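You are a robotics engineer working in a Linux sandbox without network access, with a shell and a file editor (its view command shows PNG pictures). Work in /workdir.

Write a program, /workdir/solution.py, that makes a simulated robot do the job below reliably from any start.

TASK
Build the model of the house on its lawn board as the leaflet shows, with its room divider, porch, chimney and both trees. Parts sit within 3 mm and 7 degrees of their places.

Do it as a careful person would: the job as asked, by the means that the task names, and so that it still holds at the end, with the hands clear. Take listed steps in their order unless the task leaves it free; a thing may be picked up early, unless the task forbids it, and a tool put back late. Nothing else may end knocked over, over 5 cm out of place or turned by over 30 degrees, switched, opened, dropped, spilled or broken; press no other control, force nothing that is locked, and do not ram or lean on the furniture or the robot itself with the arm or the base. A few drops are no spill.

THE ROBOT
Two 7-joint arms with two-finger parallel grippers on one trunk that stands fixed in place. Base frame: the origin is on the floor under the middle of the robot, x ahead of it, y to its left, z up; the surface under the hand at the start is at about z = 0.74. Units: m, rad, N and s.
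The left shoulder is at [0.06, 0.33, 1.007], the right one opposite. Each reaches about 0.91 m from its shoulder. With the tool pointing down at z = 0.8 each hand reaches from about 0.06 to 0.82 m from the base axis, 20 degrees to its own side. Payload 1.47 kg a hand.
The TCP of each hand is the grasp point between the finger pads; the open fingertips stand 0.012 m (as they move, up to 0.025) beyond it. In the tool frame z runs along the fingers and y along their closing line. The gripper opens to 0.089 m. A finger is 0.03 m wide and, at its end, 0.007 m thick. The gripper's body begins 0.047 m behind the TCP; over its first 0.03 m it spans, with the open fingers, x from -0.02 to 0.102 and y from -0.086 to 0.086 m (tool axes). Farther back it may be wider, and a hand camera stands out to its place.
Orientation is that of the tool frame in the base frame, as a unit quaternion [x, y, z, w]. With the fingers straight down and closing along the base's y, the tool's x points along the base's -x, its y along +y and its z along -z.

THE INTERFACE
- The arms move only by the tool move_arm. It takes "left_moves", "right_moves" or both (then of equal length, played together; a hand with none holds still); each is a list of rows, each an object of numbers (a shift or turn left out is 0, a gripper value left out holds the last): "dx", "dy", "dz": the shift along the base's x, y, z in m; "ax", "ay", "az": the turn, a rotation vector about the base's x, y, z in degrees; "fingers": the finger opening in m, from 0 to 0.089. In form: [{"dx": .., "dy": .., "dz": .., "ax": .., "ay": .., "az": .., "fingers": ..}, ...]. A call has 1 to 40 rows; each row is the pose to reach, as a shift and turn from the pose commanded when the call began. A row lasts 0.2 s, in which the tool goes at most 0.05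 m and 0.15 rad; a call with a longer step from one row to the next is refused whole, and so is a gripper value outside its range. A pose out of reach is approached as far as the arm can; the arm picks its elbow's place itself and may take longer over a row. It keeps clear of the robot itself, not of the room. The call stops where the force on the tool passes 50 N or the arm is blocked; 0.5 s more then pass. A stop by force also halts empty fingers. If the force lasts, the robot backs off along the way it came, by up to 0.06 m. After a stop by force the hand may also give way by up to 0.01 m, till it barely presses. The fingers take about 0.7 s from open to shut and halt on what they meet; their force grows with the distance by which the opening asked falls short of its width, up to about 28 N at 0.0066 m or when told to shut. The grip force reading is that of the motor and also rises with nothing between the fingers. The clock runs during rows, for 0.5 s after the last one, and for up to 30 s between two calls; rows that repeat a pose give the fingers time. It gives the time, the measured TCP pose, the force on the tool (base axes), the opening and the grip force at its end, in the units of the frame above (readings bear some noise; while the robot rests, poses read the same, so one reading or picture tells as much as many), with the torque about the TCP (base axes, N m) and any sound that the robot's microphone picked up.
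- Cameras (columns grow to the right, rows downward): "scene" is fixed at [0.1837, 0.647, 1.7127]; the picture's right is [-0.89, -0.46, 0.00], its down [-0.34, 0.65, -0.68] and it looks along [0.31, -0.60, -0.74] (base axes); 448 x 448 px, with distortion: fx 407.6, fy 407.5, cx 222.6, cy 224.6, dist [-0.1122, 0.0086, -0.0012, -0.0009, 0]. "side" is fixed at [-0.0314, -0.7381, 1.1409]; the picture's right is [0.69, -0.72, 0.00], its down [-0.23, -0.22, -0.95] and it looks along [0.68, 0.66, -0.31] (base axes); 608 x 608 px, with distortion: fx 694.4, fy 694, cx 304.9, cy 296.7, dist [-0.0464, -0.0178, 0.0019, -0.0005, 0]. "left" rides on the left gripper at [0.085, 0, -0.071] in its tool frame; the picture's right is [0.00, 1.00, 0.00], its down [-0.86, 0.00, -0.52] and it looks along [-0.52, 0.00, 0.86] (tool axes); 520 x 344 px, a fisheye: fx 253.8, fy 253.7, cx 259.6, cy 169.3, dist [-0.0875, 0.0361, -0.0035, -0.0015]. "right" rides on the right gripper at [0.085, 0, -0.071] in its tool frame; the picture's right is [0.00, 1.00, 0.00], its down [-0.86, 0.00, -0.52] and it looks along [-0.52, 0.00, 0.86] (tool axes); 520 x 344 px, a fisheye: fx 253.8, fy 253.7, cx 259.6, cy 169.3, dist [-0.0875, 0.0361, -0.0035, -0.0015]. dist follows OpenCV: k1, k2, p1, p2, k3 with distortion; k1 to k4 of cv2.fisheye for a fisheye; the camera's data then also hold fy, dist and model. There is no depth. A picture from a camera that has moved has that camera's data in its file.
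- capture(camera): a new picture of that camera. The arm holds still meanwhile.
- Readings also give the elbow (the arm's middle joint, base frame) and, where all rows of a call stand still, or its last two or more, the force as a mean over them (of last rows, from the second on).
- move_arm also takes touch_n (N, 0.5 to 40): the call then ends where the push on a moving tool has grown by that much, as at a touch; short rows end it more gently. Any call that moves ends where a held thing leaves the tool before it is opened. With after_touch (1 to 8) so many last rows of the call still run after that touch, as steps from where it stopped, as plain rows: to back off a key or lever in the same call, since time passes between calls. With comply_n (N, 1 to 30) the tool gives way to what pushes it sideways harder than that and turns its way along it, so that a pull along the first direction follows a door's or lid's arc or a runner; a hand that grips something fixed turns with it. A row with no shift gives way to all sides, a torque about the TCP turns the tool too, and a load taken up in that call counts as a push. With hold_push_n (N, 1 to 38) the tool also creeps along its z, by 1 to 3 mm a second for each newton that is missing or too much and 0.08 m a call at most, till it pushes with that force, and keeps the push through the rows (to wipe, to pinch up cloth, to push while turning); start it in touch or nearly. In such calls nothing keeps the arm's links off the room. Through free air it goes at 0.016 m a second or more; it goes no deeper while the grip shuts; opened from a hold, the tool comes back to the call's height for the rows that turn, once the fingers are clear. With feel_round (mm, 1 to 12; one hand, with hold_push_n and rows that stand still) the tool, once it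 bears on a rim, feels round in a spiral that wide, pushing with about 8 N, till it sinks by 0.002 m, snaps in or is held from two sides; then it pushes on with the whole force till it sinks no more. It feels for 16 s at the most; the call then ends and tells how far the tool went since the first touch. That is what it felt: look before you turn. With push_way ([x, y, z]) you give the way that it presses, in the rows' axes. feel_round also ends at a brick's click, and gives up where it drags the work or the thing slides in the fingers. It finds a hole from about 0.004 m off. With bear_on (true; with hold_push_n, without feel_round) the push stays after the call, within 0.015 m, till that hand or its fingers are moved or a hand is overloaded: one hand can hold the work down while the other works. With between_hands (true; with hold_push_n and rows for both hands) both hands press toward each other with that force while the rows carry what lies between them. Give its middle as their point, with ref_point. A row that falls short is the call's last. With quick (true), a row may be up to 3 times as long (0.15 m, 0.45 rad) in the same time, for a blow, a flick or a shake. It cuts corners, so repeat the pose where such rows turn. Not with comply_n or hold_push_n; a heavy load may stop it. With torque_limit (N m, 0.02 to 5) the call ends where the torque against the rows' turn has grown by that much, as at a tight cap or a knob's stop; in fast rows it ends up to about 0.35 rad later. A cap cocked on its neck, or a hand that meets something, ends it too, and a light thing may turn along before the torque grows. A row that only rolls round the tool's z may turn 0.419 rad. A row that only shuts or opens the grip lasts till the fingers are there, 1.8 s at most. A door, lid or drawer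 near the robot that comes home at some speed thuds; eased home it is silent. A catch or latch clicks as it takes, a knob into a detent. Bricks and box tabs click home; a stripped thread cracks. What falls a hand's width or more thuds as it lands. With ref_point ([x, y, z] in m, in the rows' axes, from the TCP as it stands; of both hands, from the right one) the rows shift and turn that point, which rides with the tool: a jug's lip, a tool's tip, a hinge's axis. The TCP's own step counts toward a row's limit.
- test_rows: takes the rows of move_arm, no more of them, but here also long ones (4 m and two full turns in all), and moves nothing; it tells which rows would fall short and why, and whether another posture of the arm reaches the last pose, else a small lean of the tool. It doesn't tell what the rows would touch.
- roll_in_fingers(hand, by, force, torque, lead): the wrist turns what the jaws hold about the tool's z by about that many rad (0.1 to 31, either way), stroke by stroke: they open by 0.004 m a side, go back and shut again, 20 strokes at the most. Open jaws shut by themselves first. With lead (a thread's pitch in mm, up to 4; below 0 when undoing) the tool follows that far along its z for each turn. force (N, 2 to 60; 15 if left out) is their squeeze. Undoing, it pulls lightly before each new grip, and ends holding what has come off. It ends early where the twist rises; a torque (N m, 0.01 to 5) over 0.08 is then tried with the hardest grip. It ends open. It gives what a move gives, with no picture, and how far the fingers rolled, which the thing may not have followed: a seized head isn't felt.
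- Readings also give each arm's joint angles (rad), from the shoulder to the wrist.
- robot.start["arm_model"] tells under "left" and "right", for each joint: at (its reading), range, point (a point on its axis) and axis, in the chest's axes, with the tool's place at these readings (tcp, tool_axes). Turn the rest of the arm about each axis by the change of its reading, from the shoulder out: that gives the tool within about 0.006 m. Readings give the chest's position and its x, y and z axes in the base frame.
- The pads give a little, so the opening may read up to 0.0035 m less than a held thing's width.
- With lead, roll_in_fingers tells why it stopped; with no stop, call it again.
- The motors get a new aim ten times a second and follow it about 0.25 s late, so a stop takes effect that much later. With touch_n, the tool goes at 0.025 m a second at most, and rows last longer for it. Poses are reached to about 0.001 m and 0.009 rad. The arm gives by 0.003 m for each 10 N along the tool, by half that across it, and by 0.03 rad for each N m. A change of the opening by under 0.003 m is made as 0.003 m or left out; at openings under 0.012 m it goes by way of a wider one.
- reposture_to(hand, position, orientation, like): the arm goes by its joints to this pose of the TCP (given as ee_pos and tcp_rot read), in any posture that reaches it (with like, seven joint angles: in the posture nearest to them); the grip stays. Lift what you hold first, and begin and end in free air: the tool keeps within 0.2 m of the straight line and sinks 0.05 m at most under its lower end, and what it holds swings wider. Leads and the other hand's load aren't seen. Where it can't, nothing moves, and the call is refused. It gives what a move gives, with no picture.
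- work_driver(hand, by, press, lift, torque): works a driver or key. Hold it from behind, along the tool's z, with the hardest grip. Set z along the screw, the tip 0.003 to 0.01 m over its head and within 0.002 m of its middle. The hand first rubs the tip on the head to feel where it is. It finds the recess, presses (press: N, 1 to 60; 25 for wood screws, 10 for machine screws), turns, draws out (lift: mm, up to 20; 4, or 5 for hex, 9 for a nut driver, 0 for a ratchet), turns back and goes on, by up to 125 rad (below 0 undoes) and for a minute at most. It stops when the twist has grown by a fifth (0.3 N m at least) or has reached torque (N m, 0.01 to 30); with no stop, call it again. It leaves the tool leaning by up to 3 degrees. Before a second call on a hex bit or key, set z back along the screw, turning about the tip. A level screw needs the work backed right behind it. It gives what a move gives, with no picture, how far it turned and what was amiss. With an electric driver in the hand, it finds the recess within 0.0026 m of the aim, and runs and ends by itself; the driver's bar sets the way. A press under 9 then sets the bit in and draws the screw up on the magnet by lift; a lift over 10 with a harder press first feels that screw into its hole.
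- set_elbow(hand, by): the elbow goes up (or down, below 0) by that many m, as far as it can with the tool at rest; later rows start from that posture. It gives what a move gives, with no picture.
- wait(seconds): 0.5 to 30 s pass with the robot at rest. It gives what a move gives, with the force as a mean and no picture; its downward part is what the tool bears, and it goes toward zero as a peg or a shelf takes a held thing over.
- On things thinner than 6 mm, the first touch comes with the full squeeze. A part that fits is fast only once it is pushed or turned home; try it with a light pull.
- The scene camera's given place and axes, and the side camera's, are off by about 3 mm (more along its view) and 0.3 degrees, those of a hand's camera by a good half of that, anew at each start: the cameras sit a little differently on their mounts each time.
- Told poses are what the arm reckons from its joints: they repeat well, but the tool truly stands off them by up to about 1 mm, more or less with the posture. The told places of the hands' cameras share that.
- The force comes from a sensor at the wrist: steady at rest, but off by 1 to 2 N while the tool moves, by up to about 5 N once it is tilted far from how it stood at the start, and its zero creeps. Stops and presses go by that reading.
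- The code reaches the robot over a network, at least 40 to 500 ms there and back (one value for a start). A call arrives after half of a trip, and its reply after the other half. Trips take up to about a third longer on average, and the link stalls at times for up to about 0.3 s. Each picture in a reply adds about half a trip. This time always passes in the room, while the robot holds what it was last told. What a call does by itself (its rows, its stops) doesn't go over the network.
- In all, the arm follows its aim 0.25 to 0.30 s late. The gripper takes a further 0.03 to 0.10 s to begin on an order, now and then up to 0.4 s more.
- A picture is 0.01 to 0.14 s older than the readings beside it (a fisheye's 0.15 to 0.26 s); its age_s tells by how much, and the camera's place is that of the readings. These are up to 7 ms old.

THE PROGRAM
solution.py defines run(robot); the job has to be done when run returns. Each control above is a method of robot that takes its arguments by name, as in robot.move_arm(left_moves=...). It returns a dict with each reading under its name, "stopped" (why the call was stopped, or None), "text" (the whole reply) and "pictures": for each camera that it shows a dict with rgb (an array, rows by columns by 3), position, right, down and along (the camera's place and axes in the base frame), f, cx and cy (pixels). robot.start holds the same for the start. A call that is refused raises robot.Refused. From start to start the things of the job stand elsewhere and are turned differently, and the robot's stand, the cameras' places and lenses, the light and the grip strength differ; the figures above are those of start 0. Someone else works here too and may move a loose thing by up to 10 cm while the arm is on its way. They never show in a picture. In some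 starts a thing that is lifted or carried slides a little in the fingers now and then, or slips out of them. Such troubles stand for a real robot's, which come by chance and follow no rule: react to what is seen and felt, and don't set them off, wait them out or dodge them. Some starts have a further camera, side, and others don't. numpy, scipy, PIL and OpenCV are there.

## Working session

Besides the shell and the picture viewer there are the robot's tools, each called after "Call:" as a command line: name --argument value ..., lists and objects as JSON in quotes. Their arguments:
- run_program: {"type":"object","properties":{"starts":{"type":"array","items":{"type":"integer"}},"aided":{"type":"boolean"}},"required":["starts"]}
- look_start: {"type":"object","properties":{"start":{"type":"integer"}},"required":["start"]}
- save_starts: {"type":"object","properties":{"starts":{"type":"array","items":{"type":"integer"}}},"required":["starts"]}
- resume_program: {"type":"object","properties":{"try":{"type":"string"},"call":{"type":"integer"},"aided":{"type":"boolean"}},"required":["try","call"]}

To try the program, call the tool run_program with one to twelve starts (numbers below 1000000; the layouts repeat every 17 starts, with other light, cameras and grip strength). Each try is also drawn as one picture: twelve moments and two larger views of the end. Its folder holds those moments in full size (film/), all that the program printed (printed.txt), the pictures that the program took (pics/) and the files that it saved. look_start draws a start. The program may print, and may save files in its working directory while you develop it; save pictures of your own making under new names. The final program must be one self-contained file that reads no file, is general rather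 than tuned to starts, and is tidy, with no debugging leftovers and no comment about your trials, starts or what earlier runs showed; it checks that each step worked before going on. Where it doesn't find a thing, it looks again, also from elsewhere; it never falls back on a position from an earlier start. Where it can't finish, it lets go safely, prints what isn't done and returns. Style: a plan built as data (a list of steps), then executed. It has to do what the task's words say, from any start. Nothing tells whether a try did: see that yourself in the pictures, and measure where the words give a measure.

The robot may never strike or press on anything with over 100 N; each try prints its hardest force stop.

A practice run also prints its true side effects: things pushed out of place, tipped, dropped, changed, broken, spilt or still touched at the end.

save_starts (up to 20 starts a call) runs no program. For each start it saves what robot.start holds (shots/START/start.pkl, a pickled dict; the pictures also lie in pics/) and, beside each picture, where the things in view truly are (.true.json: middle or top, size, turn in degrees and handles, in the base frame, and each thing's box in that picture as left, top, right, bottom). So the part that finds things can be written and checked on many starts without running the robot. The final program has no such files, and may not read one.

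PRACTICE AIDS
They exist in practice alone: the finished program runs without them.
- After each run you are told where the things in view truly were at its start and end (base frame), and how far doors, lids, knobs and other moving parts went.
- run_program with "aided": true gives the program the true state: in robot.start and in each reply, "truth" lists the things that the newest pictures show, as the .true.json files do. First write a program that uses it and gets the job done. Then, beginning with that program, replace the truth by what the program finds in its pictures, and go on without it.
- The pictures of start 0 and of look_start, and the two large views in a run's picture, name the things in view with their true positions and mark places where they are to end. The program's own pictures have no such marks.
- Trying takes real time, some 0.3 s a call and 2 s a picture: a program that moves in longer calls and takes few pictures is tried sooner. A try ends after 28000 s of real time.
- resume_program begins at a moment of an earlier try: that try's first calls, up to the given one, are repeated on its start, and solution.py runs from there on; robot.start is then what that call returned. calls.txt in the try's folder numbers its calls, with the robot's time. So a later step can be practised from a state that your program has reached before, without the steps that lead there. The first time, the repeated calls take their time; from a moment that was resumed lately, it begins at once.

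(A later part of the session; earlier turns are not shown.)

Call:
run_program --starts '[126,127,128,129,130,131,132,133,134,135,136,137]' --aided true

```text
start 126: the program ran to its end; ended at 1681 s after 781 calls; force stops 0; side effects: none; picture: runs/021_start126/film.png
truly, at the start (base frame, m): room divider middle [0.582, 0.362, 0.784], turned -104.0 degrees; doorway wall middle [0.624, 0.351, 0.788], turned -104.0 degrees; window wall middle [0.667, 0.34, 0.788], turned -104.0 degrees; gable wall middle [0.709, 0.329, 0.806], turned -104.0 degrees; gable wall middle [0.752, 0.318, 0.806], turned -104.0 degrees; model door middle [0.481, -0.174, 0.777], turned -91.0 degrees; porch column middle [0.48, -0.23, 0.782], turned -91.0 degrees; porch column middle [0.479, -0.286, 0.782], turned -91.0 degrees; model fir middle [0.474, -0.351, 0.758], turned -169.0 degrees; model maple middle [0.781, -0.104, 0.772], turned -101.0 degrees; model chimney middle [0.535, -0.287, 0.818], turned -91.0 degrees; porch canopy middle [0.472, 0.071, 0.745], turned 103.0 degrees; model roof middle [0.676, -0.307, 0.771], turned -70.0 degrees; small parts holder middle [0.508, -0.231, 0.749], turned -91.0 degrees; lawn board middle [0.63, 0.05, 0.75], turned -90.0 degrees
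truly, at the end (base frame, m): room divider middle [0.655, 0.084, 0.786], turned 180.0 degrees; doorway wall middle [0.604, 0.049, 0.79], turned -90.0 degrees; window wall middle [0.706, 0.049, 0.79], turned -90.0 degrees; gable wall middle [0.655, -0.031, 0.808], turned 180.0 degrees; gable wall middle [0.655, 0.13, 0.808], turned 180.0 degrees; model door middle [0.604, 0.049, 0.779], turned -90.0 degrees; porch column middle [0.576, 0.077, 0.784], turned -90.0 degrees; porch column middle [0.577, 0.021, 0.784], turned -58.0 degrees; model fir middle [0.575, 0.171, 0.795], turned 64.0 degrees; model maple middle [0.575, -0.073, 0.784], turned -71.0 degrees; model chimney middle [0.683, 0.0, 0.82], turned 180.0 degrees; porch canopy middle [0.577, 0.049, 0.813], turned -90.0 degrees; model roof middle [0.655, 0.049, 0.847], turned -90.0 degrees; small parts holder middle [0.508, -0.231, 0.749], turned -91.0 degrees
[67] door: FORCED DROP
[536] chimney: FORCED DROP
[633] chimney: it did not stay in its place
[781] The house is built.

start 127: the program ran to its end; ended at 1194 s after 627 calls; force stops 0; side effects: none; picture: runs/021_start127/film.png
truly, at the start (base frame, m): room divider middle [0.503, 0.373, 0.784], turned -97.0 degrees; doorway wall middle [0.547, 0.368, 0.788], turned -97.0 degrees; window wall middle [0.59, 0.363, 0.788], turned -97.0 degrees; gable wall middle [0.634, 0.358, 0.806], turned -97.0 degrees; gable wall middle [0.678, 0.353, 0.806], turned -97.0 degrees; model door middle [0.422, -0.154, 0.777], turned -87.0 degrees; porch column middle [0.425, -0.21, 0.782], turned -87.0 degrees; porch column middle [0.428, -0.265, 0.782], turned -87.0 degrees; model fir middle [0.384, 0.068, 0.755], turned 165.0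 degrees; model maple middle [0.481, -0.207, 0.782], turned -87.0 degrees; model chimney middle [0.484, -0.263, 0.818], turned -87.0 degrees; porch canopy middle [0.428, -0.05, 0.745], turned -98.0 degrees; model roof middle [0.621, -0.23, 0.771], turned -85.0 degrees; small parts holder middle [0.453, -0.208, 0.749], turned -87.0 degrees; lawn board middle [0.58, 0.05, 0.75], turned -90.0 degrees; wall holder middle [0.59, 0.363, 0.749], turned -97.0 degrees
truly, at the end (base frame, m): room divider middle [0.605, 0.085, 0.786], turned 180.0 degrees; doorway wall middle [0.554, 0.05, 0.79], turned -90.0 degrees; window wall middle [0.656, 0.049, 0.79], turned -90.0 degrees; gable wall middle [0.602, 0.262, 0.758], turned 174.0 degrees; gable wall middle [0.678, 0.353, 0.806], turned -97.0 degrees; model door middle [0.554, 0.05, 0.779], turned -90.0 degrees; porch column middle [0.425, -0.21, 0.782], turned -87.0 degrees; porch column middle [0.428, -0.265, 0.782], turned -87.0 degrees; model fir middle [0.384, 0.068, 0.755], turned 165.0 degrees; model maple middle [0.481, -0.207, 0.782], turned -87.0 degrees; model chimney middle [0.484, -0.263, 0.818], turned -87.0 degrees; porch canopy middle [0.428, -0.05, 0.745], turned -98.0 degrees; model roof middle [0.621, -0.23, 0.771], turned -85.0 degrees; wall holder middle [0.59, 0.363, 0.749], turned -97.0 degrees; lawn board middle [0.58, 0.05, 0.75], turned -90.0 degrees; small parts holder middle [0.453, -0.208, 0.749], turned -87.0 degrees
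[187] gable: FORCED DROP
[226] gable: the fingers closed on 0.0 mm
[285] gable: there was no way to take it from where it lay
[627] GAVE UP the gable could not be done

start 128: the program ran to its end; ended at 1539 s after 796 calls; force stops 0; side effects: none; picture: runs/021_start128/film.png
truly, at the start (base frame, m): room divider middle [0.673, 0.219, 0.784], turned -86.0 degrees; doorway wall middle [0.717, 0.222, 0.788], turned -86.0 degrees; window wall middle [0.761, 0.225, 0.788], turned -86.0 degrees; gable wall middle [0.805, 0.229, 0.806], turned -86.0 degrees; gable wall middle [0.849, 0.232, 0.806], turned -86.0 degrees; model door middle [0.509, -0.249, 0.777], turned -89.0 degrees; porch column middle [0.51, -0.305, 0.782], turned -89.0 degrees; porch column middle [0.511, -0.361, 0.782], turned -89.0 degrees; model fir middle [0.505, -0.153, 0.765], turned -171.0 degrees; model maple middle [0.52, -0.451, 0.772], turned 141.0 degrees; model chimney middle [0.567, -0.36, 0.818], turned -89.0 degrees; porch canopy middle [0.514, -0.14, 0.745], turned -110.0 degrees; model roof middle [0.701, -0.357, 0.771], turned 88.0 degrees; lawn board middle [0.68, -0.05, 0.75], turned -90.0 degrees; small parts holder middle [0.538, -0.304, 0.749], turned -89.0 degrees; wall holder middle [0.761, 0.225, 0.749], turned -86.0 degrees
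truly, at the end (base frame, m): room divider middle [0.689, -0.015, 0.786], turned 180.0 degrees; doorway wall middle [0.637, -0.05, 0.79], turned -90.0 degrees; window wall middle [0.74, -0.05, 0.79], turned -90.0 degrees; gable wall middle [0.688, -0.132, 0.808], turned 0.0 degrees; gable wall middle [0.689, 0.031, 0.808], turned 0.0 degrees; model door middle [0.637, -0.05, 0.779], turned -90.0 degrees; porch column middle [0.61, -0.023, 0.784], turned -90.0 degrees; porch column middle [0.61, -0.079, 0.784], turned -45.0 degrees; model fir middle [0.609, 0.072, 0.795], turned -102.0 degrees; model maple middle [0.608, -0.173, 0.784], turned 174.0 degrees; model chimney middle [0.716, -0.101, 0.82], turned -91.0 degrees; porch canopy middle [0.61, -0.051, 0.813], turned -90.0 degrees; model roof middle [0.688, -0.051, 0.847], turned -90.0 degrees; small parts holder middle [0.537, -0.304, 0.749], turned -88.0 degrees
[51] divider: FORCED DROP
[157] doorway wall: stopped in row 10 (left hand): the held thing left the tool
[247] pull on the board: stopped in row 7 (right hand): the held thing left the tool
[290] pull on the board: stopped in row 4 (left hand): the held thing left the tool
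[618] roof: FORCED DROP
[796] The house is built.

start 129: the program ran to its end; ended at 1080 s after 661 calls; force stops 0; side effects: none; picture: runs/021_start129/film.png
truly, at the start (base frame, m): room divider middle [0.605, 0.295, 0.784], turned -123.0 degrees; doorway wall middle [0.641, 0.27, 0.788], turned -123.0 degrees; window wall middle [0.678, 0.246, 0.788], turned -123.0 degrees; gable wall middle [0.715, 0.222, 0.806], turned -123.0 degrees; gable wall middle [0.751, 0.198, 0.806], turned -123.0 degrees; model door middle [0.414, -0.276, 0.777], turned -95.0 degrees; porch column middle [0.409, -0.332, 0.782], turned -95.0 degrees; porch column middle [0.404, -0.388, 0.782], turned -95.0 degrees; model fir middle [0.438, 0.017, 0.755], turned 47.0 degrees; model maple middle [0.491, -0.493, 0.772], turned -89.0 degrees; model chimney middle [0.46, -0.393, 0.818], turned -95.0 degrees; porch canopy middle [0.406, -0.072, 0.745], turned -4.0 degrees; model roof middle [0.635, -0.349, 0.771], turned 58.0 degrees; small parts holder middle [0.437, -0.335, 0.749], turned -95.0 degrees; lawn board middle [0.58, -0.05, 0.75], turned -90.0 degrees
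truly, at the end (base frame, m): room divider middle [0.606, -0.016, 0.786], turned 180.0 degrees; doorway wall middle [0.554, -0.05, 0.79], turned -90.0 degrees; window wall middle [0.657, -0.05, 0.79], turned 90.0 degrees; gable wall middle [0.605, -0.131, 0.808], turned 180.0 degrees; gable wall middle [0.605, 0.031, 0.808], turned 180.0 degrees; model door middle [0.554, -0.05, 0.779], turned -90.0 degrees; porch column middle [0.526, -0.022, 0.784], turned -90.0 degrees; porch column middle [0.526, -0.078, 0.784], turned -46.0 degrees; model fir middle [0.525, 0.072, 0.795], turned 84.0 degrees; model maple middle [0.525, -0.173, 0.784], turned -54.0 degrees; model chimney middle [0.633, -0.1, 0.82], turned -90.0 degrees; porch canopy middle [0.527, -0.05, 0.813], turned -90.0 degrees; model roof middle [0.605, -0.049, 0.847], turned -90.0 degrees; small parts holder middle [0.437, -0.335, 0.749], turned -95.0 degrees
[105] doorway wall: FORCED DROP
[431] roof: FORCED DROP
[586] fir: FORCED DROP
[661] The house is built.

start 130: the program ran to its end; ended at 1270 s after 746 calls; force stops 0; side effects: none; picture: runs/021_start130/film.png
truly, at the start (base frame, m): room divider middle [0.407, 0.376, 0.784], turned -90.0 degrees; doorway wall middle [0.451, 0.377, 0.788], turned -90.0 degrees; window wall middle [0.495, 0.377, 0.788], turned -90.0 degrees; gable wall middle [0.539, 0.377, 0.806], turned -90.0 degrees; gable wall middle [0.583, 0.377, 0.806], turned -90.0 degrees; model door middle [0.385, -0.148, 0.777], turned -95.0 degrees; porch column middle [0.381, -0.204, 0.782], turned -95.0 degrees; porch column middle [0.376, -0.26, 0.782], turned -95.0 degrees; model fir middle [0.368, 0.062, 0.755], turned 90.0 degrees;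 model maple middle [0.411, -0.361, 0.772], turned 59.0 degrees; model chimney middle [0.432, -0.264, 0.818], turned -95.0 degrees; porch canopy middle [0.358, -0.031, 0.745], turned -84.0 degrees; model roof middle [0.565, -0.231, 0.771], turned -101.0 degrees; lawn board middle [0.53, 0.05, 0.75], turned -90.0 degrees; small parts holder middle [0.408, -0.206, 0.749], turned -95.0 degrees; wall holder middle [0.495, 0.377, 0.749], turned -90.0 degrees
truly, at the end (base frame, m): room divider middle [0.555, 0.084, 0.786], turned 180.0 degrees; doorway wall middle [0.504, 0.049, 0.79], turned -90.0 degrees; window wall middle [0.606, 0.049, 0.79], turned -90.0 degrees; gable wall middle [0.554, -0.032, 0.808], turned 180.0 degrees; gable wall middle [0.555, 0.13, 0.808], turned 180.0 degrees; model door middle [0.504, 0.05, 0.779], turned -90.0 degrees; porch column middle [0.476, 0.077, 0.784], turned -90.0 degrees; porch column middle [0.476, 0.021, 0.784], turned -60.0 degrees; model fir middle [0.475, 0.171, 0.795], turned 27.0 degrees; model maple middle [0.474, -0.072, 0.784], turned 89.0 degrees; model chimney middle [0.583, -0.001, 0.82], turned -90.0 degrees; porch canopy middle [0.477, 0.049, 0.813], turned -90.0 degrees; model roof middle [0.555, 0.049, 0.847], turned -90.0 degrees; wall holder middle [0.495, 0.377, 0.749], turned -90.0 degrees; small parts holder middle [0.408, -0.207, 0.749], turned -94.0 degrees
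[40] divider: stopped in row 1 (left hand): the held thing left the tool
[380] roof: FORCED DROP
[461] chimney: FORCED DROP
[652] fir: FORCED DROP
[746] The house is built.

start 131: the program ran to its end; ended at 1501 s after 810 calls; force stops 0; side effects: none; picture: runs/021_start131/film.png
truly, at the start (base frame, m): room divider middle [0.609, 0.206, 0.784], turned -103.0 degrees; doorway wall middle [0.652, 0.196, 0.788], turned -103.0 degrees; window wall middle [0.695, 0.186, 0.788], turned -103.0 degrees; gable wall middle [0.738, 0.176, 0.806], turned -103.0 degrees; gable wall middle [0.781, 0.166, 0.806], turned -103.0 degrees; model door middle [0.465, -0.307, 0.777], turned -96.0 degrees; porch column middle [0.459, -0.363, 0.782], turned -96.0 degrees; porch column middle [0.453, -0.419, 0.782], turned -96.0 degrees; model fir middle [0.44, -0.472, 0.755], turned -142.0 degrees; model maple middle [0.77, -0.275, 0.772], turned 85.0 degrees; model chimney middle [0.509, -0.425, 0.818], turned -96.0 degrees; porch canopy middle [0.479, -0.15, 0.745], turned -88.0 degrees; model roof middle [0.666, -0.421, 0.771], turned -2.0 degrees; small parts holder middle [0.487, -0.366, 0.749], turned -96.0 degrees; lawn board middle [0.63, -0.1, 0.75], turned -90.0 degrees
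truly, at the end (base frame, m): room divider middle [0.656, -0.065, 0.786], turned 180.0 degrees; doorway wall middle [0.605, -0.1, 0.79], turned -90.0 degrees; window wall middle [0.707, -0.1, 0.79], turned -90.0 degrees; gable wall middle [0.656, -0.181, 0.808], turned 180.0 degrees; gable wall middle [0.656, -0.019, 0.808], turned 180.0 degrees; model door middle [0.605, -0.1, 0.779], turned -90.0 degrees; porch column middle [0.577, -0.072, 0.784], turned -89.0 degrees; porch column middle [0.577, -0.128, 0.784], turned -67.0 degrees; model fir middle [0.576, 0.022, 0.795], turned 18.0 degrees; model maple middle [0.576, -0.223, 0.784], turned 95.0 degrees; model chimney middle [0.684, -0.15, 0.82], turned -90.0 degrees; porch canopy middle [0.578, -0.1, 0.813], turned 90.0 degrees; model roof middle [0.656, -0.1, 0.847], turned -90.0 degrees; small parts holder middle [0.487, -0.365, 0.749], turned -97.0 degrees
[331] column: FORCED DROP
[364] column: it has moved
[415] canopy: it has moved
[505] roof: the fingers closed on 0.0 mm
[810] The house is built.

start 132: the program ran to its end; ended at 1257 s after 752 calls; force stops 0; side effects: none; picture: runs/021_start132/film.png
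truly, at the start (base frame, m): room divider middle [0.556, 0.162, 0.784], turned -91.0 degrees; doorway wall middle [0.6, 0.161, 0.788], turned -91.0 degrees; window wall middle [0.644, 0.16, 0.788], turned -91.0 degrees; gable wall middle [0.688, 0.16, 0.806], turned -91.0 degrees; gable wall middle [0.731, 0.159, 0.806], turned -91.0 degrees; model door middle [0.493, -0.325, 0.777], turned -91.0 degrees; porch column middle [0.492, -0.381, 0.782], turned -91.0 degrees; porch column middle [0.49, -0.437, 0.782], turned -91.0 degrees; model fir middle [0.445, -0.252, 0.755], turned -97.0 degrees; model maple middle [0.498, -0.511, 0.772], turned 128.0 degrees; model chimney middle [0.546, -0.438, 0.818], turned -91.0 degrees; porch canopy middle [0.46, -0.017, 0.745], turned -99.0 degrees; model roof middle [0.678, -0.427, 0.771], turned -88.0 degrees; wall holder middle [0.644, 0.16, 0.749], turned -91.0 degrees; small parts holder middle [0.52, -0.382, 0.749], turned -91.0 degrees; lawn board middle [0.63, -0.1, 0.75], turned -90.0 degrees
truly, at the end (base frame, m): room divider middle [0.656, -0.065, 0.786], turned -180.0 degrees; doorway wall middle [0.605, -0.1, 0.79], turned -90.0 degrees; window wall middle [0.707, -0.1, 0.79], turned -90.0 degrees; gable wall middle [0.655, -0.181, 0.808], turned 0.0 degrees; gable wall middle [0.656, -0.019, 0.808], turned 0.0 degrees; model door middle [0.605, -0.1, 0.779], turned -90.0 degrees; porch column middle [0.577, -0.072, 0.784], turned -90.0 degrees; porch column middle [0.577, -0.128, 0.784], turned -45.0 degrees; model fir middle [0.575, 0.023, 0.795], turned 16.0 degrees; model maple middle [0.575, -0.222, 0.784], turned 165.0 degrees; model chimney middle [0.683, -0.15, 0.82], turned 0.0 degrees; porch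 canopy middle [0.577, -0.1, 0.813], turned -90.0 degrees; model roof middle [0.655, -0.101, 0.847], turned -90.0 degrees; small parts holder middle [0.519, -0.381, 0.749], turned -92.0 degrees
[325] canopy: it has moved
[473] chimney: FORCED DROP
[579] maple: FORCED DROP
[657] fir: FORCED DROP
[752] The house is built.

start 133: the program ran to its end; ended at 1629 s after 977 calls; force stops 0; side effects: none; picture: runs/021_start133/film.png
truly, at the start (base frame, m): room divider middle [0.593, 0.361, 0.784], turned -91.0 degrees; doorway wall middle [0.637, 0.36, 0.788], turned -91.0 degrees; window wall middle [0.681, 0.359, 0.788], turned -91.0 degrees; gable wall middle [0.725, 0.359, 0.806], turned -91.0 degrees; gable wall middle [0.769, 0.358, 0.806], turned -91.0 degrees; model door middle [0.561, -0.157, 0.777], turned -84.0 degrees; porch column middle [0.567, -0.213, 0.782], turned -84.0 degrees; porch column middle [0.572, -0.269, 0.782], turned -84.0 degrees; model fir middle [0.555, -0.351, 0.755], turned -86.0 degrees; model maple middle [0.622, -0.208, 0.782], turned -84.0 degrees; model chimney middle [0.628, -0.263, 0.818], turned -84.0 degrees; porch canopy middle [0.552, 0.033, 0.745], turned -49.0 degrees; model roof middle [0.779, -0.299, 0.771], turned -101.0 degrees
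truly, at the end (base frame, m): room divider middle [0.749, 0.085, 0.786], turned 179.0 degrees; doorway wall middle [0.698, 0.051, 0.79], turned -91.0 degrees; window wall middle [0.799, 0.05, 0.79], turned -91.0 degrees; gable wall middle [0.748, -0.031, 0.808], turned 179.0 degrees; gable wall middle [0.749, 0.131, 0.808], turned 179.0 degrees; model door middle [0.698, 0.051, 0.779], turned -91.0 degrees; porch column middle [0.67, 0.079, 0.784], turned -91.0 degrees; porch column middle [0.67, 0.023, 0.784], turned -37.0 degrees; model fir middle [0.67, 0.174, 0.795], turned 95.0 degrees; model maple middle [0.668, -0.071, 0.784], turned -75.0 degrees; model chimney middle [0.776, 0.0, 0.82], turned -91.0 degrees; porch canopy middle [0.67, 0.051, 0.813], turned -90.0 degrees; model roof middle [0.748, 0.051, 0.847], turned -91.0 degrees
[274] gable: FORCED DROP
[436] canopy: it has moved
[508] roof: FORCED DROP
[583] roof: it has moved
[717] canopy: it does not go home
[977] The house is built.

start 134: the program ran to its end; ended at 414 s after 193 calls; force stops 0; side effects: model fir on the floor; picture: runs/021_start134/film.png
truly, at the start (base frame, m): room divider middle [0.602, 0.258, 0.784], turned -69.0 degrees; doorway wall middle [0.643, 0.274, 0.788], turned -69.0 degrees; window wall middle [0.684, 0.29, 0.788], turned -69.0 degrees; gable wall middle [0.725, 0.306, 0.806], turned -69.0 degrees; gable wall middle [0.766, 0.321, 0.806], turned -69.0 degrees; model door middle [0.599, -0.267, 0.777], turned -95.0 degrees; porch column middle [0.594, -0.323, 0.782], turned -95.0 degrees; porch column middle [0.589, -0.378, 0.782], turned -95.0 degrees; model fir middle [0.57, 0.044, 0.755], turned -14.0 degrees; model maple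 middle [0.535, -0.077, 0.772], turned -176.0 degrees; model chimney middle [0.645, -0.383, 0.818], turned -95.0 degrees; porch canopy middle [0.569, -0.069, 0.745], turned -77.0 degrees; model roof middle [0.763, -0.3, 0.771], turned -91.0 degrees; small parts holder middle [0.622, -0.325, 0.749], turned -95.0 degrees; wall holder middle [0.684, 0.29, 0.749], turned -69.0 degrees; lawn board middle [0.73, 0.0, 0.75], turned -90.0 degrees
truly, at the end (base frame, m): room divider middle [0.755, 0.035, 0.786], turned 0.0 degrees; doorway wall middle [0.704, 0.0, 0.79], turned -90.0 degrees; window wall middle [0.684, 0.29, 0.788], turned -69.0 degrees; gable wall middle [0.725, 0.306, 0.806], turned -69.0 degrees; gable wall middle [0.766, 0.321, 0.806], turned -69.0 degrees; model door middle [0.704, 0.0, 0.779], turned -90.0 degrees; porch column middle [0.594, -0.322, 0.782], turned -95.0 degrees; porch column middle [0.589, -0.378, 0.782], turned -95.0 degrees; model fir middle [0.204, 0.494, 0.015], turned -152.0 degrees; model maple middle [0.535, -0.077, 0.772], turned -176.0 degrees; model chimney middle [0.645, -0.384, 0.818], turned -95.0 degrees; porch canopy middle [0.569, -0.069, 0.745], turned -77.0 degrees; model roof middle [0.763, -0.3, 0.771], turned -91.0 degrees; small parts holder middle [0.622, -0.325, 0.749], turned -95.0 degrees; lawn board middle [0.73, 0.0, 0.75], turned -90.0 degrees
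[151] pull on the board: FORCED DROP
[193] the fir is nowhere to be seen

start 135: the program ran to its end; ended at 1152 s after 677 calls; force stops 0; side effects: none; picture: runs/021_start135/film.png
truly, at the start (base frame, m): room divider middle [0.456, 0.285, 0.784], turned -80.0 degrees; doorway wall middle [0.5, 0.293, 0.788], turned -80.0 degrees; window wall middle [0.543, 0.3, 0.788], turned -80.0 degrees; gable wall middle [0.586, 0.308, 0.806], turned -80.0 degrees; gable wall middle [0.63, 0.316, 0.806], turned -80.0 degrees; model door middle [0.382, -0.206, 0.777], turned -80.0 degrees; porch column middle [0.392, -0.261, 0.782], turned -80.0 degrees; porch column middle [0.401, -0.317, 0.782], turned -80.0 degrees; model fir middle [0.394, -0.381, 0.755], turned 117.0 degrees; model maple middle [0.391, -0.132, 0.772], turned 103.0 degrees; model chimney middle [0.456, -0.307, 0.818], turned -80.0 degrees; porch canopy middle [0.358, 0.039, 0.745], turned -127.0 degrees; model roof middle [0.585, -0.366, 0.771], turned -102.0 degrees; small parts holder middle [0.419, -0.257, 0.749], turned -80.0 degrees; leaflet middle [0.853, -0.225, 0.873], turned -103.0 degrees; wall holder middle [0.543, 0.3, 0.749], turned -80.0 degrees
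truly, at the end (base frame, m): room divider middle [0.555, 0.035, 0.786], turned -180.0 degrees; doorway wall middle [0.504, 0.0, 0.79], turned -90.0 degrees; window wall middle [0.606, 0.0, 0.79], turned -90.0 degrees; gable wall middle [0.555, -0.081, 0.808], turned 180.0 degrees; gable wall middle [0.555, 0.081, 0.808], turned 180.0 degrees; model door middle [0.504, 0.0, 0.779], turned -90.0 degrees; porch column middle [0.476, 0.028, 0.784], turned -90.0 degrees; porch column middle [0.476, -0.028, 0.784], turned 147.0 degrees; model fir middle [0.475, 0.122, 0.795], turned 81.0 degrees; model maple middle [0.476, -0.122, 0.784], turned 104.0 degrees; model chimney middle [0.583, -0.05, 0.82], turned -90.0 degrees; porch canopy middle [0.477, 0.0, 0.813], turned -90.0 degrees; model roof middle [0.555, -0.001, 0.847], turned -90.0 degrees; small parts holder middle [0.419, -0.257, 0.749], turned -80.0 degrees; wall holder middle [0.543, 0.3, 0.749], turned -80.0 degrees
[99] doorway wall: FORCED DROP
[260] gable: FORCED DROP
[374] column: FORCED DROP
[407] column: it has moved
[677] The house is built.

start 136: the program ran to its end; ended at 1499 s after 816 calls; force stops 0; side effects: none; picture: runs/021_start136/film.png
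truly, at the start (base frame, m): room divider middle [0.603, 0.296, 0.784], turned -92.0 degrees; doorway wall middle [0.647, 0.295, 0.788], turned -92.0 degrees; window wall middle [0.691, 0.293, 0.788], turned -92.0 degrees; gable wall middle [0.735, 0.291, 0.806], turned -92.0 degrees; gable wall middle [0.779, 0.289, 0.806], turned -92.0 degrees; model door middle [0.482, -0.214, 0.777], turned -90.0 degrees; porch column middle [0.482, -0.27, 0.782], turned -90.0 degrees; porch column middle [0.482, -0.326, 0.782], turned -90.0 degrees; model fir middle [0.441, -0.135, 0.755], turned -34.0 degrees; model maple middle [0.464, -0.421, 0.772], turned 47.0 degrees; model chimney middle [0.538, -0.326, 0.818], turned -90.0 degrees; porch canopy middle [0.476, 0.026, 0.745], turned -96.0 degrees; model roof middle [0.682, -0.34, 0.771], turned 111.0 degrees; small parts holder middle [0.51, -0.27, 0.749], turned -90.0 degrees; lawn board middle [0.63, 0.0, 0.75], turned -90.0 degrees; wall holder middle [0.691, 0.293, 0.749], turned -92.0 degrees
truly, at the end (base frame, m): room divider middle [0.655, 0.035, 0.786], turned -180.0 degrees; doorway wall middle [0.604, 0.0, 0.79], turned -90.0 degrees; window wall middle [0.706, 0.0, 0.79], turned -90.0 degrees; gable wall middle [0.655, -0.081, 0.808], turned 180.0 degrees; gable wall middle [0.655, 0.081, 0.808], turned 0.0 degrees; model door middle [0.604, 0.0, 0.779], turned -90.0 degrees; porch column middle [0.576, 0.028, 0.784], turned -66.0 degrees; porch column middle [0.576, -0.028, 0.784], turned -45.0 degrees; model fir middle [0.575, 0.122, 0.795], turned 84.0 degrees; model maple middle [0.575, -0.122, 0.784], turned 86.0 degrees; model chimney middle [0.683, -0.05, 0.82], turned -90.0 degrees; porch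 canopy middle [0.577, 0.001, 0.813], turned 91.0 degrees; model roof middle [0.655, 0.001, 0.847], turned -90.0 degrees; small parts holder middle [0.51, -0.269, 0.749], turned -90.0 degrees
[242] gable: FORCED DROP
[281] gable: there was no way to take it from where it lay
[403] column: stopped in row 13 (right hand): the held thing left the tool
[437] column: it has moved
[447] column: it is not where it was
[526] column: it did not stay in its place
[816] The house is built.

start 137: the program ran to its end; ended at 1192 s after 682 calls; force stops 0; side effects: none; picture: runs/021_start137/film.png
truly, at the start (base frame, m): room divider middle [0.631, 0.398, 0.784], turned -73.0 degrees; doorway wall middle [0.673, 0.411, 0.788], turned -73.0 degrees; window wall middle [0.715, 0.424, 0.788], turned -73.0 degrees; gable wall middle [0.757, 0.437, 0.806], turned -73.0 degrees; gable wall middle [0.799, 0.45, 0.806], turned -73.0 degrees; model door middle [0.529, -0.135, 0.777], turned -98.0 degrees; porch column middle [0.522, -0.191, 0.782], turned -98.0 degrees; porch column middle [0.514, -0.246, 0.782], turned -98.0 degrees; model fir middle [0.508, 0.151, 0.765], turned -34.0 degrees; model maple middle [0.614, -0.138, 0.772], turned -164.0 degrees; model chimney middle [0.57, -0.254, 0.818], turned -98.0 degrees; porch canopy middle [0.519, 0.153, 0.745], turned -103.0 degrees; model roof middle [0.751, -0.282, 0.771], turned 0.0 degrees; small parts holder middle [0.55, -0.195, 0.749], turned -98.0 degrees; lawn board middle [0.68, 0.1, 0.75], turned -90.0 degrees
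truly, at the end (base frame, m): room divider middle [0.69, 0.136, 0.786], turned 180.0 degrees; doorway wall middle [0.638, 0.101, 0.79], turned -90.0 degrees; window wall middle [0.74, 0.1, 0.79], turned -90.0 degrees; gable wall middle [0.69, 0.019, 0.808], turned 180.0 degrees; gable wall middle [0.69, 0.182, 0.808], turned 0.0 degrees; model door middle [0.639, 0.101, 0.779], turned -90.0 degrees; porch column middle [0.611, 0.128, 0.784], turned -160.0 degrees; porch column middle [0.611, 0.072, 0.784], turned -60.0 degrees; model fir middle [0.609, 0.222, 0.795], turned 55.0 degrees; model maple middle [0.61, -0.022, 0.784], turned -151.0 degrees; model chimney middle [0.718, 0.05, 0.82], turned 0.0 degrees; porch canopy middle [0.611, 0.1, 0.813], turned -90.0 degrees; model roof middle [0.69, 0.1, 0.847], turned -90.0 degrees
[336] column: FORCED DROP
[682] The house is built.
```

```bash
cd /workdir; ls; ls src dev; wc -l src/*.py; ls -d tries/* 2>/dev/null | tail -5
```

```text
data
dev
pics
runs
shots
solution.py
src
start0
view
dev:
b1.py
b2.py
b3.py
bench.py
build.py
cal.pkl
cal_board.pkl
case.py
ck.py
ed.py
ex1.py
ex2.py
ex3.py
ex4.py
ex5.py
ex6.py
ex7.py
exlib.py
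feats.py
finds.pkl
finds.py
firs.pkl
fx.py
fy.py
g1.py
g2.py
g3.py
g4.py
g5.py
geo.py
grab.py
hb.py
hr.py
kin.py
lay.py
lg.sh
mk.py
mont.py
mv.py
patch.py
pl.py
poses.pkl
post.py
replay.py
rot.py
s1.py
sb.py
sg.py
show.py
sights.py
sim.py
simall.sh
slides.py
sr.py
st.py
summ.py
sv.py
t1.py
t10.py
t11.py
t12.py
t13.py
t2.py
t3.py
t4.py
t5.py
t6.py
t7.py
t8.py
t9.py
tr.py
tv.py
vis.py
x.py

src:
1_geometry.py
2_models.py
3_vision.py
4_arms.py
5_scene.py
6_planner.py
7_job.py
   216 src/1_geometry.py
   224 src/2_models.py
   396 src/3_vision.py
   182 src/4_arms.py
   264 src/5_scene.py
   407 src/6_planner.py
   616 src/7_job.py
  2305 total
```

```bash
cd /workdir; cat dev/lg.sh; cat dev/ed.py; cat dev/build.py; cat dev/mk.py; cat dev/patch.py
```

```text
#!/bin/bash
# lg.sh run.start from to [all]
d=$(ls -d /workdir/runs/$(printf %03d ${1%.*})_start${1#*.})
awk -v a=$2 -v b=$3 '$1>=a && $1<=b' $d/log.txt | { if [ -z "$4" ]; then grep -v "  move\|  repo\|   fit\|inhand\|locate \(board\|rack\|holder\) . views True\|locate .* 8 views True.*\] \['[0-9/.]*'\] "; else cat; fi; } | sed "s/ \+/ /g; s/'0\/0.00',\? \?//g; s/'//g; s/\[ /[/g" | cut -c1-${W:-190} | uniq -f2
def sub(f,a,b,n=1):
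    f='/workdir/'+f;s=open(f).read(); assert s.count(a)>=1,(f,a); open(f,'w').write(s.replace(a,b,n))
def between(f,a,b,new):
    f='/workdir/'+f;s=open(f).read(); i=s.index(a); j=s.index(b,i) if b else len(s); open(f,'w').write(s[:i]+new+s[j:])
G,M,V,A,S,P,J=['src/%s.py'%n for n in ('1_geometry','2_models','3_vision','4_arms','5_scene','6_planner','7_job')]
import glob,sys,os
def source(upto=9,extra=()):
    return ''.join(open(f).read() for f in sorted(glob.glob(os.environ.get('SRC','/workdir/src')+'/[0-9]_*.py')) if int(f.split('/')[-1][0])<=upto)+''.join('\n\n'+open(f).read() for f in extra)
def load(upto=9):
    import types
    m=types.ModuleType('sol');sys.modules['sol']=m
    open('/tmp/sol_%d.py'%upto,'w').write(source(upto))
    exec(compile(source(upto),'/tmp/sol_%d.py'%upto,'exec'),m.__dict__);return m
if __name__=='__main__':
    open('/workdir/solution.py','w').write(source(9,sys.argv[1:]))
# mk.py [last=N] [resume=run/stepK.pkl] : solution.py with the development aids
import build,sys,base64,pickle
o=dict(a.split('=') for a in sys.argv[1:]);s=build.source(9,['/workdir/dev/patch.py']+([o['extra']] if 'extra' in o else []))
if 'last' in o: s+='\nLAST=%s\n'%o['last']
if 'drop' in o: s+='\nDROP=(%s,%r)\nCAP=3000\n'%tuple(o['drop'].split(':'))
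if 'resume' in o:
    b=open(o['resume'],'rb').read();s+='\nRESUME=%r\n'%base64.b64encode(b);print('call',pickle.loads(b)['call'])
open('/workdir/solution.py','w').write(s)
# ---- development aids: log, record, checkpoints
import pickle, time, os, base64, traceback
np.set_printoptions(precision=1, suppress=True, linewidth=250)
DEV = dict(calls=0, t=0.0, truth=[], log=None, job=None, hook=None)
TRUE = {'board': 'lawn board', 'divider': 'room divider', 'gable': 'gable wall', 'door': 'model door', 'column': 'porch column', 'fir': 'model fir', 'maple': 'model maple', 'chimney': 'model chimney', 'canopy': 'porch canopy', 'roof': 'model roof', 'holder': 'small parts holder', 'rack': 'wall holder'}
def log(*a):
    DEV['log'].write('%4d %5.0f ' % (DEV['calls'], DEV['t']) + ' '.join(map(str, a)) + '\n'); DEV['log'].flush()
_print = print
def print(*a):
    log('PRINT', *a); text = ' '.join(map(str, a)).split('; the commanded')[0][:110]
    if text not in DEV.setdefault('said', []): DEV['said'].append(text); _print('[%d]' % DEV['calls'], text)
def vec(a, b):
    return np.r_[(b[:3, 3] - a[:3, 3]) / MM, np.degrees(turn_vector(b[:3, :3] @ a[:3, :3].T))]
def truth(thing):
    c = [t for t in DEV['truth'] if t['name'] == TRUE.get(thing.name, thing.name)]
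    if not c or (thing.base or thing).local is None: return ''
    t = min(c, key=lambda t: np.linalg.norm(t['centre'] - thing.middle))
    return 'true%s t%s' % ((thing.middle - t['centre']) / MM, t['tilt'])
class Recorder:
    def __init__(s, robot):
        s.r, s.start, s.Refused = robot, robot.start, robot.Refused
        s.f = None if vars(robot).get('fake') else open('rec.pkl', 'wb')
        s.save('start', {}, robot.start)
    def save(s, name, k, rep):
        if s.f:
            rep = dict(rep); rep['pictures'] = {c: {a: b for a, b in p.items() if a != 'rgb'} for c, p in (rep.get('pictures') or {}).items()}
            pickle.dump((name, k, rep), s.f); s.f.flush()
    def __getattr__(s, name):
        def call(**k):
            DEV['calls'] += 1
            if DEV['t'] - DEV.setdefault('t1', DEV['t']) > globals().get('CAP', 1500): raise SystemExit('dev time cap')
            if time.time() - DEV['t0'] > globals().get('REAL', 3300): raise SystemExit('dev real time cap')
            try: rep = getattr(s.r, name)(**k)
            except s.Refused as e:
                s.save(name, k, {'refused': str(e)}); log('REFUSED', name, e); raise
            s.save(name, k, rep); DEV['t'] = rep.get('time_s', DEV['t']); DEV['last'] = rep
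            if name == 'capture': DEV['truth'] = rep.get('truth', [])
            extra = [l for l in rep['text'].split('\n') if l and not l.startswith(('time_s', 'left_', 'right_', 'chest', 'truth')) and 'joints allow' not in l]
            if name != 'capture' and extra and extra != ['every row is in reach']: log('   text', name, ' / '.join(extra)[:260])
            return rep
        return call
def wrap(cls, name):
    def deco(f):
        old = getattr(cls, name); setattr(cls, name, lambda *a, **k: f(old, *a, **k))
    return deco
@wrap(Hand, 'move')
def _(old, h, *c, **k):
    a = h.frame
    try: return old(h, *c, **k)
    finally:
        r = DEV['last']
        log('  move', h.side[0], 'by', vec(a, c[-1])[:3], 'err', vec(c[-1], h.frame), 'F', r.get(h.side + '_wrist_force'), 'w%.1f' % (h.width / MM), k.get('touch', ''))
@wrap(Hand, 'grip')
def _(old, h, o):
    old(h, o); log('  grip', h.side[0], o, 'w%.1f' % (h.width / MM), 'F', DEV['last'][h.side + '_wrist_force'])
@wrap(Hand, 'reposture')
def _(old, h, g, q):
    old(h, g, q); log('  repo', h.side[0], g[:3, 3] / MM, 'err', vec(g, h.frame), 'like', q, 'got', np.array(DEV['last'][h.side + '_joint angles']))
@wrap(Hand, 'calibrate')
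def _(old, h, v):
    old(h, v); log('calib', h.side, vec(np.eye(4), h.correction), h.grey)
@wrap(Job, 'look')
def _(old, j, h, *a, **k):
    v = old(j, h, *a, **k); v.truth, v.call, v.side, v.hands = DEV['truth'], DEV['calls'], h.side, [(e.frame, e.width) for e in j.hands]; return v
_fit = fit
def fit(freedoms, views, things, **k):
    before = [f.members[0].frame for f in freedoms]
    counts = _fit(freedoms, views, things, **k)
    out = []
    if DEV.get('quiet'): return counts
    for f, b in zip(freedoms, before):
        m = f.members[0]
        if isinstance(m, Thing):
            out.append('%s %s %s c%.2f %s' % (m.name, vec(b, m.frame), sum(counts[t] for t in f.members), colour_match(f.members, views, things)[0], truth(m)))
        else: out.append('cam %s' % vec(b, m.frame))
    if things and not (len(freedoms) == 1 and freedoms[0].members[0].base): log('  fit', [v.call for v in views], ' | '.join(out))
    if DEV['hook']: DEV['hook'](freedoms, views, things, counts)
    return counts
@wrap(Scene, 'locate')
def _(old, s, root, views, *a):
    ev = s.everything; t = time.time(); before = root.local; DEV['quiet'] = True; DEV['weighs'] = []
    rec = dict(part=ev.index(root), table=s.table, bounds=s.bounds, things=[(t.local, ev.index(t.base) if t.base in ev else None) if t.base is None or t.base in ev else (None, None) for t in ev],
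               views=[dict(call=v.call, side=v.side, frame=v.frame, grey=v.grey, focal=v.focal, centre=v.centre, distortion=v.distortion, hands=v.hands, truth=v.truth) for v in views])
    try: r = old(s, root, views, *a)
    finally: DEV['quiet'] = False
    rec['old'] = root.local if r else None
    with open(DEV.get('casedir', '') + 'finds.pkl', 'ab') as f: pickle.dump(rec, f)
    keep, DEV['truth'] = DEV['truth'], [t for v in views for t in v.truth]
    log(' locate', root.name, '%d views' % len(views), r, *((root.middle / MM, 'tilt %.0f' % slant(root.frame[:3, 2], Z), truth(root), 'NEW' if before is None else vec(before, root.frame)) if r else ()), DEV['weighs'], '%.1fs' % (time.time() - t))
    DEV['truth'] = keep; return r
@wrap(Scene, 'weigh')
def _(old, s, root, views):
    r = old(s, root, views); DEV.get('weighs', []).append('%d/%.2f' % r); return r
@wrap(Job, 'take')
def _(old, j, part, plan):
    h = plan.hand; a, b = plan.start @ plan.hold, plan.goal @ plan.hold
    log('TAKE', part.name, h.side, 'tilt %.0f/%.0f stretch %.2f/%.2f' % (slant(a[:3, 2], -Z), slant(b[:3, 2], -Z), h.arm.stretch(a), h.arm.stretch(b)), 'hold', plan.hold[:3, 3] / MM, 'to', plan.goal[:3, 3] / MM)
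    DEV['grasp'] = (None,)
    return old(j, part, plan)
@wrap(Job, 'sight')
def _(old, j, hands, part, base, *a, **k):
    r = old(j, hands, part, base, *a, **k)
    if base: rel = inverse(base.frame) @ part.frame; log(' sight', part.name, 'on', base.name, rel[:3, 3] / MM, 'lean', np.degrees(rel[:2, 2]), 'yaw %.1f' % np.degrees(np.arctan2(rel[1, 0], rel[0, 0])), truth(part))
    return r
@wrap(Scene, 'track')
def _(old, s, part, base, views, *a, **k):
    ev = s.everything; held = part.base.name == 'tool'
    if held and DEV.get('grasp', (None,))[0] is not part: DEV['grasp'] = (part, part.local)
    if not held: DEV['grasp'] = (None,)
    rec = dict(part=ev.index(part), base=ev.index(base) if base else None, table=s.table, tool=part.base.frame if held else None, grasp=part.grasped, truth=DEV['truth'], settled=k.get('settled', bool(a and a[0])), levels=k.get('levels', ()),
               things=[(t.local, ev.index(t.base) if t.base in ev else None) for t in ev],
               views=[dict(call=v.call, side=v.side, frame=v.frame, grey=v.grey, focal=v.focal, centre=v.centre, distortion=v.distortion, hands=v.hands) for v in views])
    with open(DEV.get('sightfile', 'sights.pkl'), 'ab') as f: pickle.dump(rec, f)
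    r = DEV['share'] = old(s, part, base, views, *a, **k)
    c = [t for t in DEV['truth'] if t['name'] == TRUE.get(part.name, part.name)]
    if held and c:
        t = min(c, key=lambda t: np.linalg.norm(t['centre'] - part.middle)); g = DEV['grasp'][1]
        log('  inhand', part.name, 'true', (apply(inverse(part.base.frame), np.array(t['centre'])) - apply(g, part.shape.middle)) / MM,
            'est', (apply(part.local, part.shape.middle) - apply(g, part.shape.middle)) / MM, vec(g, part.local)[3:], 'tilt', t['tilt'], '%.0f' % slant((part.base.frame @ g)[:3, 2], Z))
    return r
def state(j):
    ev = j.scene.everything
    return dict(things=[(t.local, ev.index(t.base) if t.base in ev else None) for t in ev], table=j.scene.table, area=j.scene.area, bounds=j.scene.bounds, pulls=j.pulls,
                built=[(ev.index(p), s.__dict__) for p, s in j.seats.items()], hands=[(h.mount, h.correction, h.grey) for h in j.hands])
def restore(j, st):
    ev = j.scene.everything
    for t, (l, b) in zip(ev, st['things']): t.local, t.base = l, None if b is None else ev[b]
    j.scene.table, j.scene.area, j.pulls = st['table'], st['area'], st['pulls']
    j.scene.bounds = st.get('bounds', j.scene.bounds)
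    j.seats = {ev[i]: Seat(**s) for i, s in st['built']}
    for h, v in zip(j.hands, st['hands']): h.mount, h.correction, h.grey = v
DEPTH = [0]
for _name in {step[0] for step in PLAN}:
    @wrap(Job, _name)
    def _(old, j, *a, _name=_name):
        if not DEPTH[0]:
            DEV['job'] = j; k = DEV['step'] = DEV.get('step', -1) + 1
            if DEV.get('resume'): restore(j, DEV.pop('resume'))
            log('STEP', k, _name, *a[:1], j.scene.area.ravel() / MM if k == 1 else '', 'real %.0f cpu %.0f' % (time.time() - DEV['t0'], time.process_time()))
            if k and DEV.get('save'): pickle.dump(dict(state=state(j), step=k, call=DEV['calls'], start=DEV['start']), open('step%d.pkl' % k, 'wb'))
        DEPTH[0] += 1
        try: return old(j, *a)
        finally: DEPTH[0] -= 1
DROPPED = set()
@wrap(Job, 'carry')
def _(old, j, hand, part, goal, route=None):
    if 'DROP' in globals() and route and part not in DROPPED and (part.name.split()[0] in DROP[1] or DROP[1] == 'all'):
        DROPPED.add(part); rng = DEV.setdefault('rng', np.random.default_rng(int(abs(DEV['seed']) * 1e6)))
        if rng.random() < DROP[0]:
            old(j, hand, part, goal, route[:max(1, int(len(route) * rng.uniform(0.15, 0.9)))])
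            hand.read(hand.robot.move_arm(**hand.rows([shifted(hand.frame, k * 0.004 * unit(route[-1][:3, 3] - route[0][:3, 3])) for k in range(1, 7)], fingers=min(hand.pinch.width + 0.005, WIDE_OPEN))))
            hand.shift(0.03 * Z); hand.grip(0)
            raise Trouble('FORCED DROP')
    return old(j, hand, part, goal, route)
@wrap(Job, 'build')
def _(old, j, name, seat):
    try: old(j, name, seat)
    except Trouble as e:
        if 'DROP' not in globals(): raise
        raise SystemExit('GAVE UP %s' % e)
_run = run
def run(robot):
    DEV['log'] = open(vars(robot).get('logfile', 'log.txt'), 'w'); DEV['t0'] = time.time(); DEV['save'] = not vars(robot).get('fake')
    r = Recorder(robot); DEV['seed'] = sum(r.start['left_ee_pos']) + np.mean(r.start['pictures']['left']['rgb'])
    if 'RESUME' in globals():
        ck = pickle.loads(base64.b64decode(RESUME)); DEV['resume'], DEV['step'], DEV['calls'] = ck['state'], ck['step'] - 1, ck['call']
        del PLAN[:ck['step']]
        now = r.wait(seconds=0.5); r.start = {**ck['start'], **{k: v for k, v in now.items() if k != 'pictures'}}
    DEV['start'] = {'arm_model': r.start['arm_model'], 'pictures': {h: {**r.start['pictures'][h], 'rgb': np.zeros((2, 2, 3))} for h in HANDS}}
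    if 'LAST' in globals(): del PLAN[LAST + 1 - (DEV.get('step', -1) + 1):]
    try: _run(r)
    except SystemExit as e: print(e)
    except Exception:
        log(traceback.format_exc()); print('CRASH', traceback.format_exc().strip().split('\n')[-1])
    log('END real %.0f cpu %.0f' % (time.time() - DEV['t0'], time.process_time()))
@wrap(Job, 'choose')
def _(old, j, part, goal):
    if part.base is None:
        c = [t for t in DEV['truth'] if t['name'] == TRUE.get(part.name, part.name)]
        pickle.dump(dict(state=state(j), part=j.scene.everything.index(part), goal=goal, start=DEV['start'], truth=c), open(DEV.get('casedir', '') + 'case%d.pkl' % DEV['calls'], 'wb'))
    return old(j, part, goal)
@wrap(Job, 'withdraw')
def _(old, j):
    import sys
    if sys.exc_info()[1] is not None and not isinstance(sys.exc_info()[1], Trouble): log(traceback.format_exc()); print('CRASH', traceback.format_exc().strip().split('\n')[-3][:100])
    return old(j)
@wrap(Scene, 'confirm')
def _(old, s, part, views, *a, **k):
    base, f = part.base, part.frame; see = see_through(part, views, s.known); size = colour_match([part], views, s.known)[1]
    keep, DEV['truth'] = DEV['truth'], [t for v in views for t in v.truth]
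    old(s, part, views, *a, **k)
    log(' confirm', part.name, 'size %.0f see %.2f share %.2f' % (size, see, DEV.get('share', 0)), 'LOST' if part.local is None else vec(f, part.frame), truth(part)); DEV['truth'] = keep
@wrap(Job, 'slide')
def _(old, j, part):
    log('SLIDE', part.name); return old(j, part)
@wrap(Hand, 'rub')
def _(old, h, way, force):
    a = h.frame; old(h, way, force); log('  rub', way / MM, vec(a, h.frame)[:3])
@wrap(Job, 'hand_over')
def _(old, j, part, *a):
    log('HANDOVER', part.name); return old(j, part, *a)
@wrap(Job, 'set_aside')
def _(old, j, hand, part):
    log('SET ASIDE', part.name); return old(j, hand, part)
@wrap(Planner, 'route')
def _(old, *a):
    if 't0' in DEV and time.time() - DEV['t0'] > globals().get('REAL', 3300): raise SystemExit('dev real time cap')
    return old(*a)
@wrap(Job, 'find')
def _(old, j, root):
    try: return old(j, root)
    except Trouble as e:
        if 'DROP' in globals() and 'nowhere' in str(e): raise SystemExit(str(e))
        raise
@wrap(Hand, 'hover')
def _(old, h, height):
    a = h.frame; old(h, height); log('  hover', '%.1f' % (height / MM), vec(a, h.frame)[:3])
```

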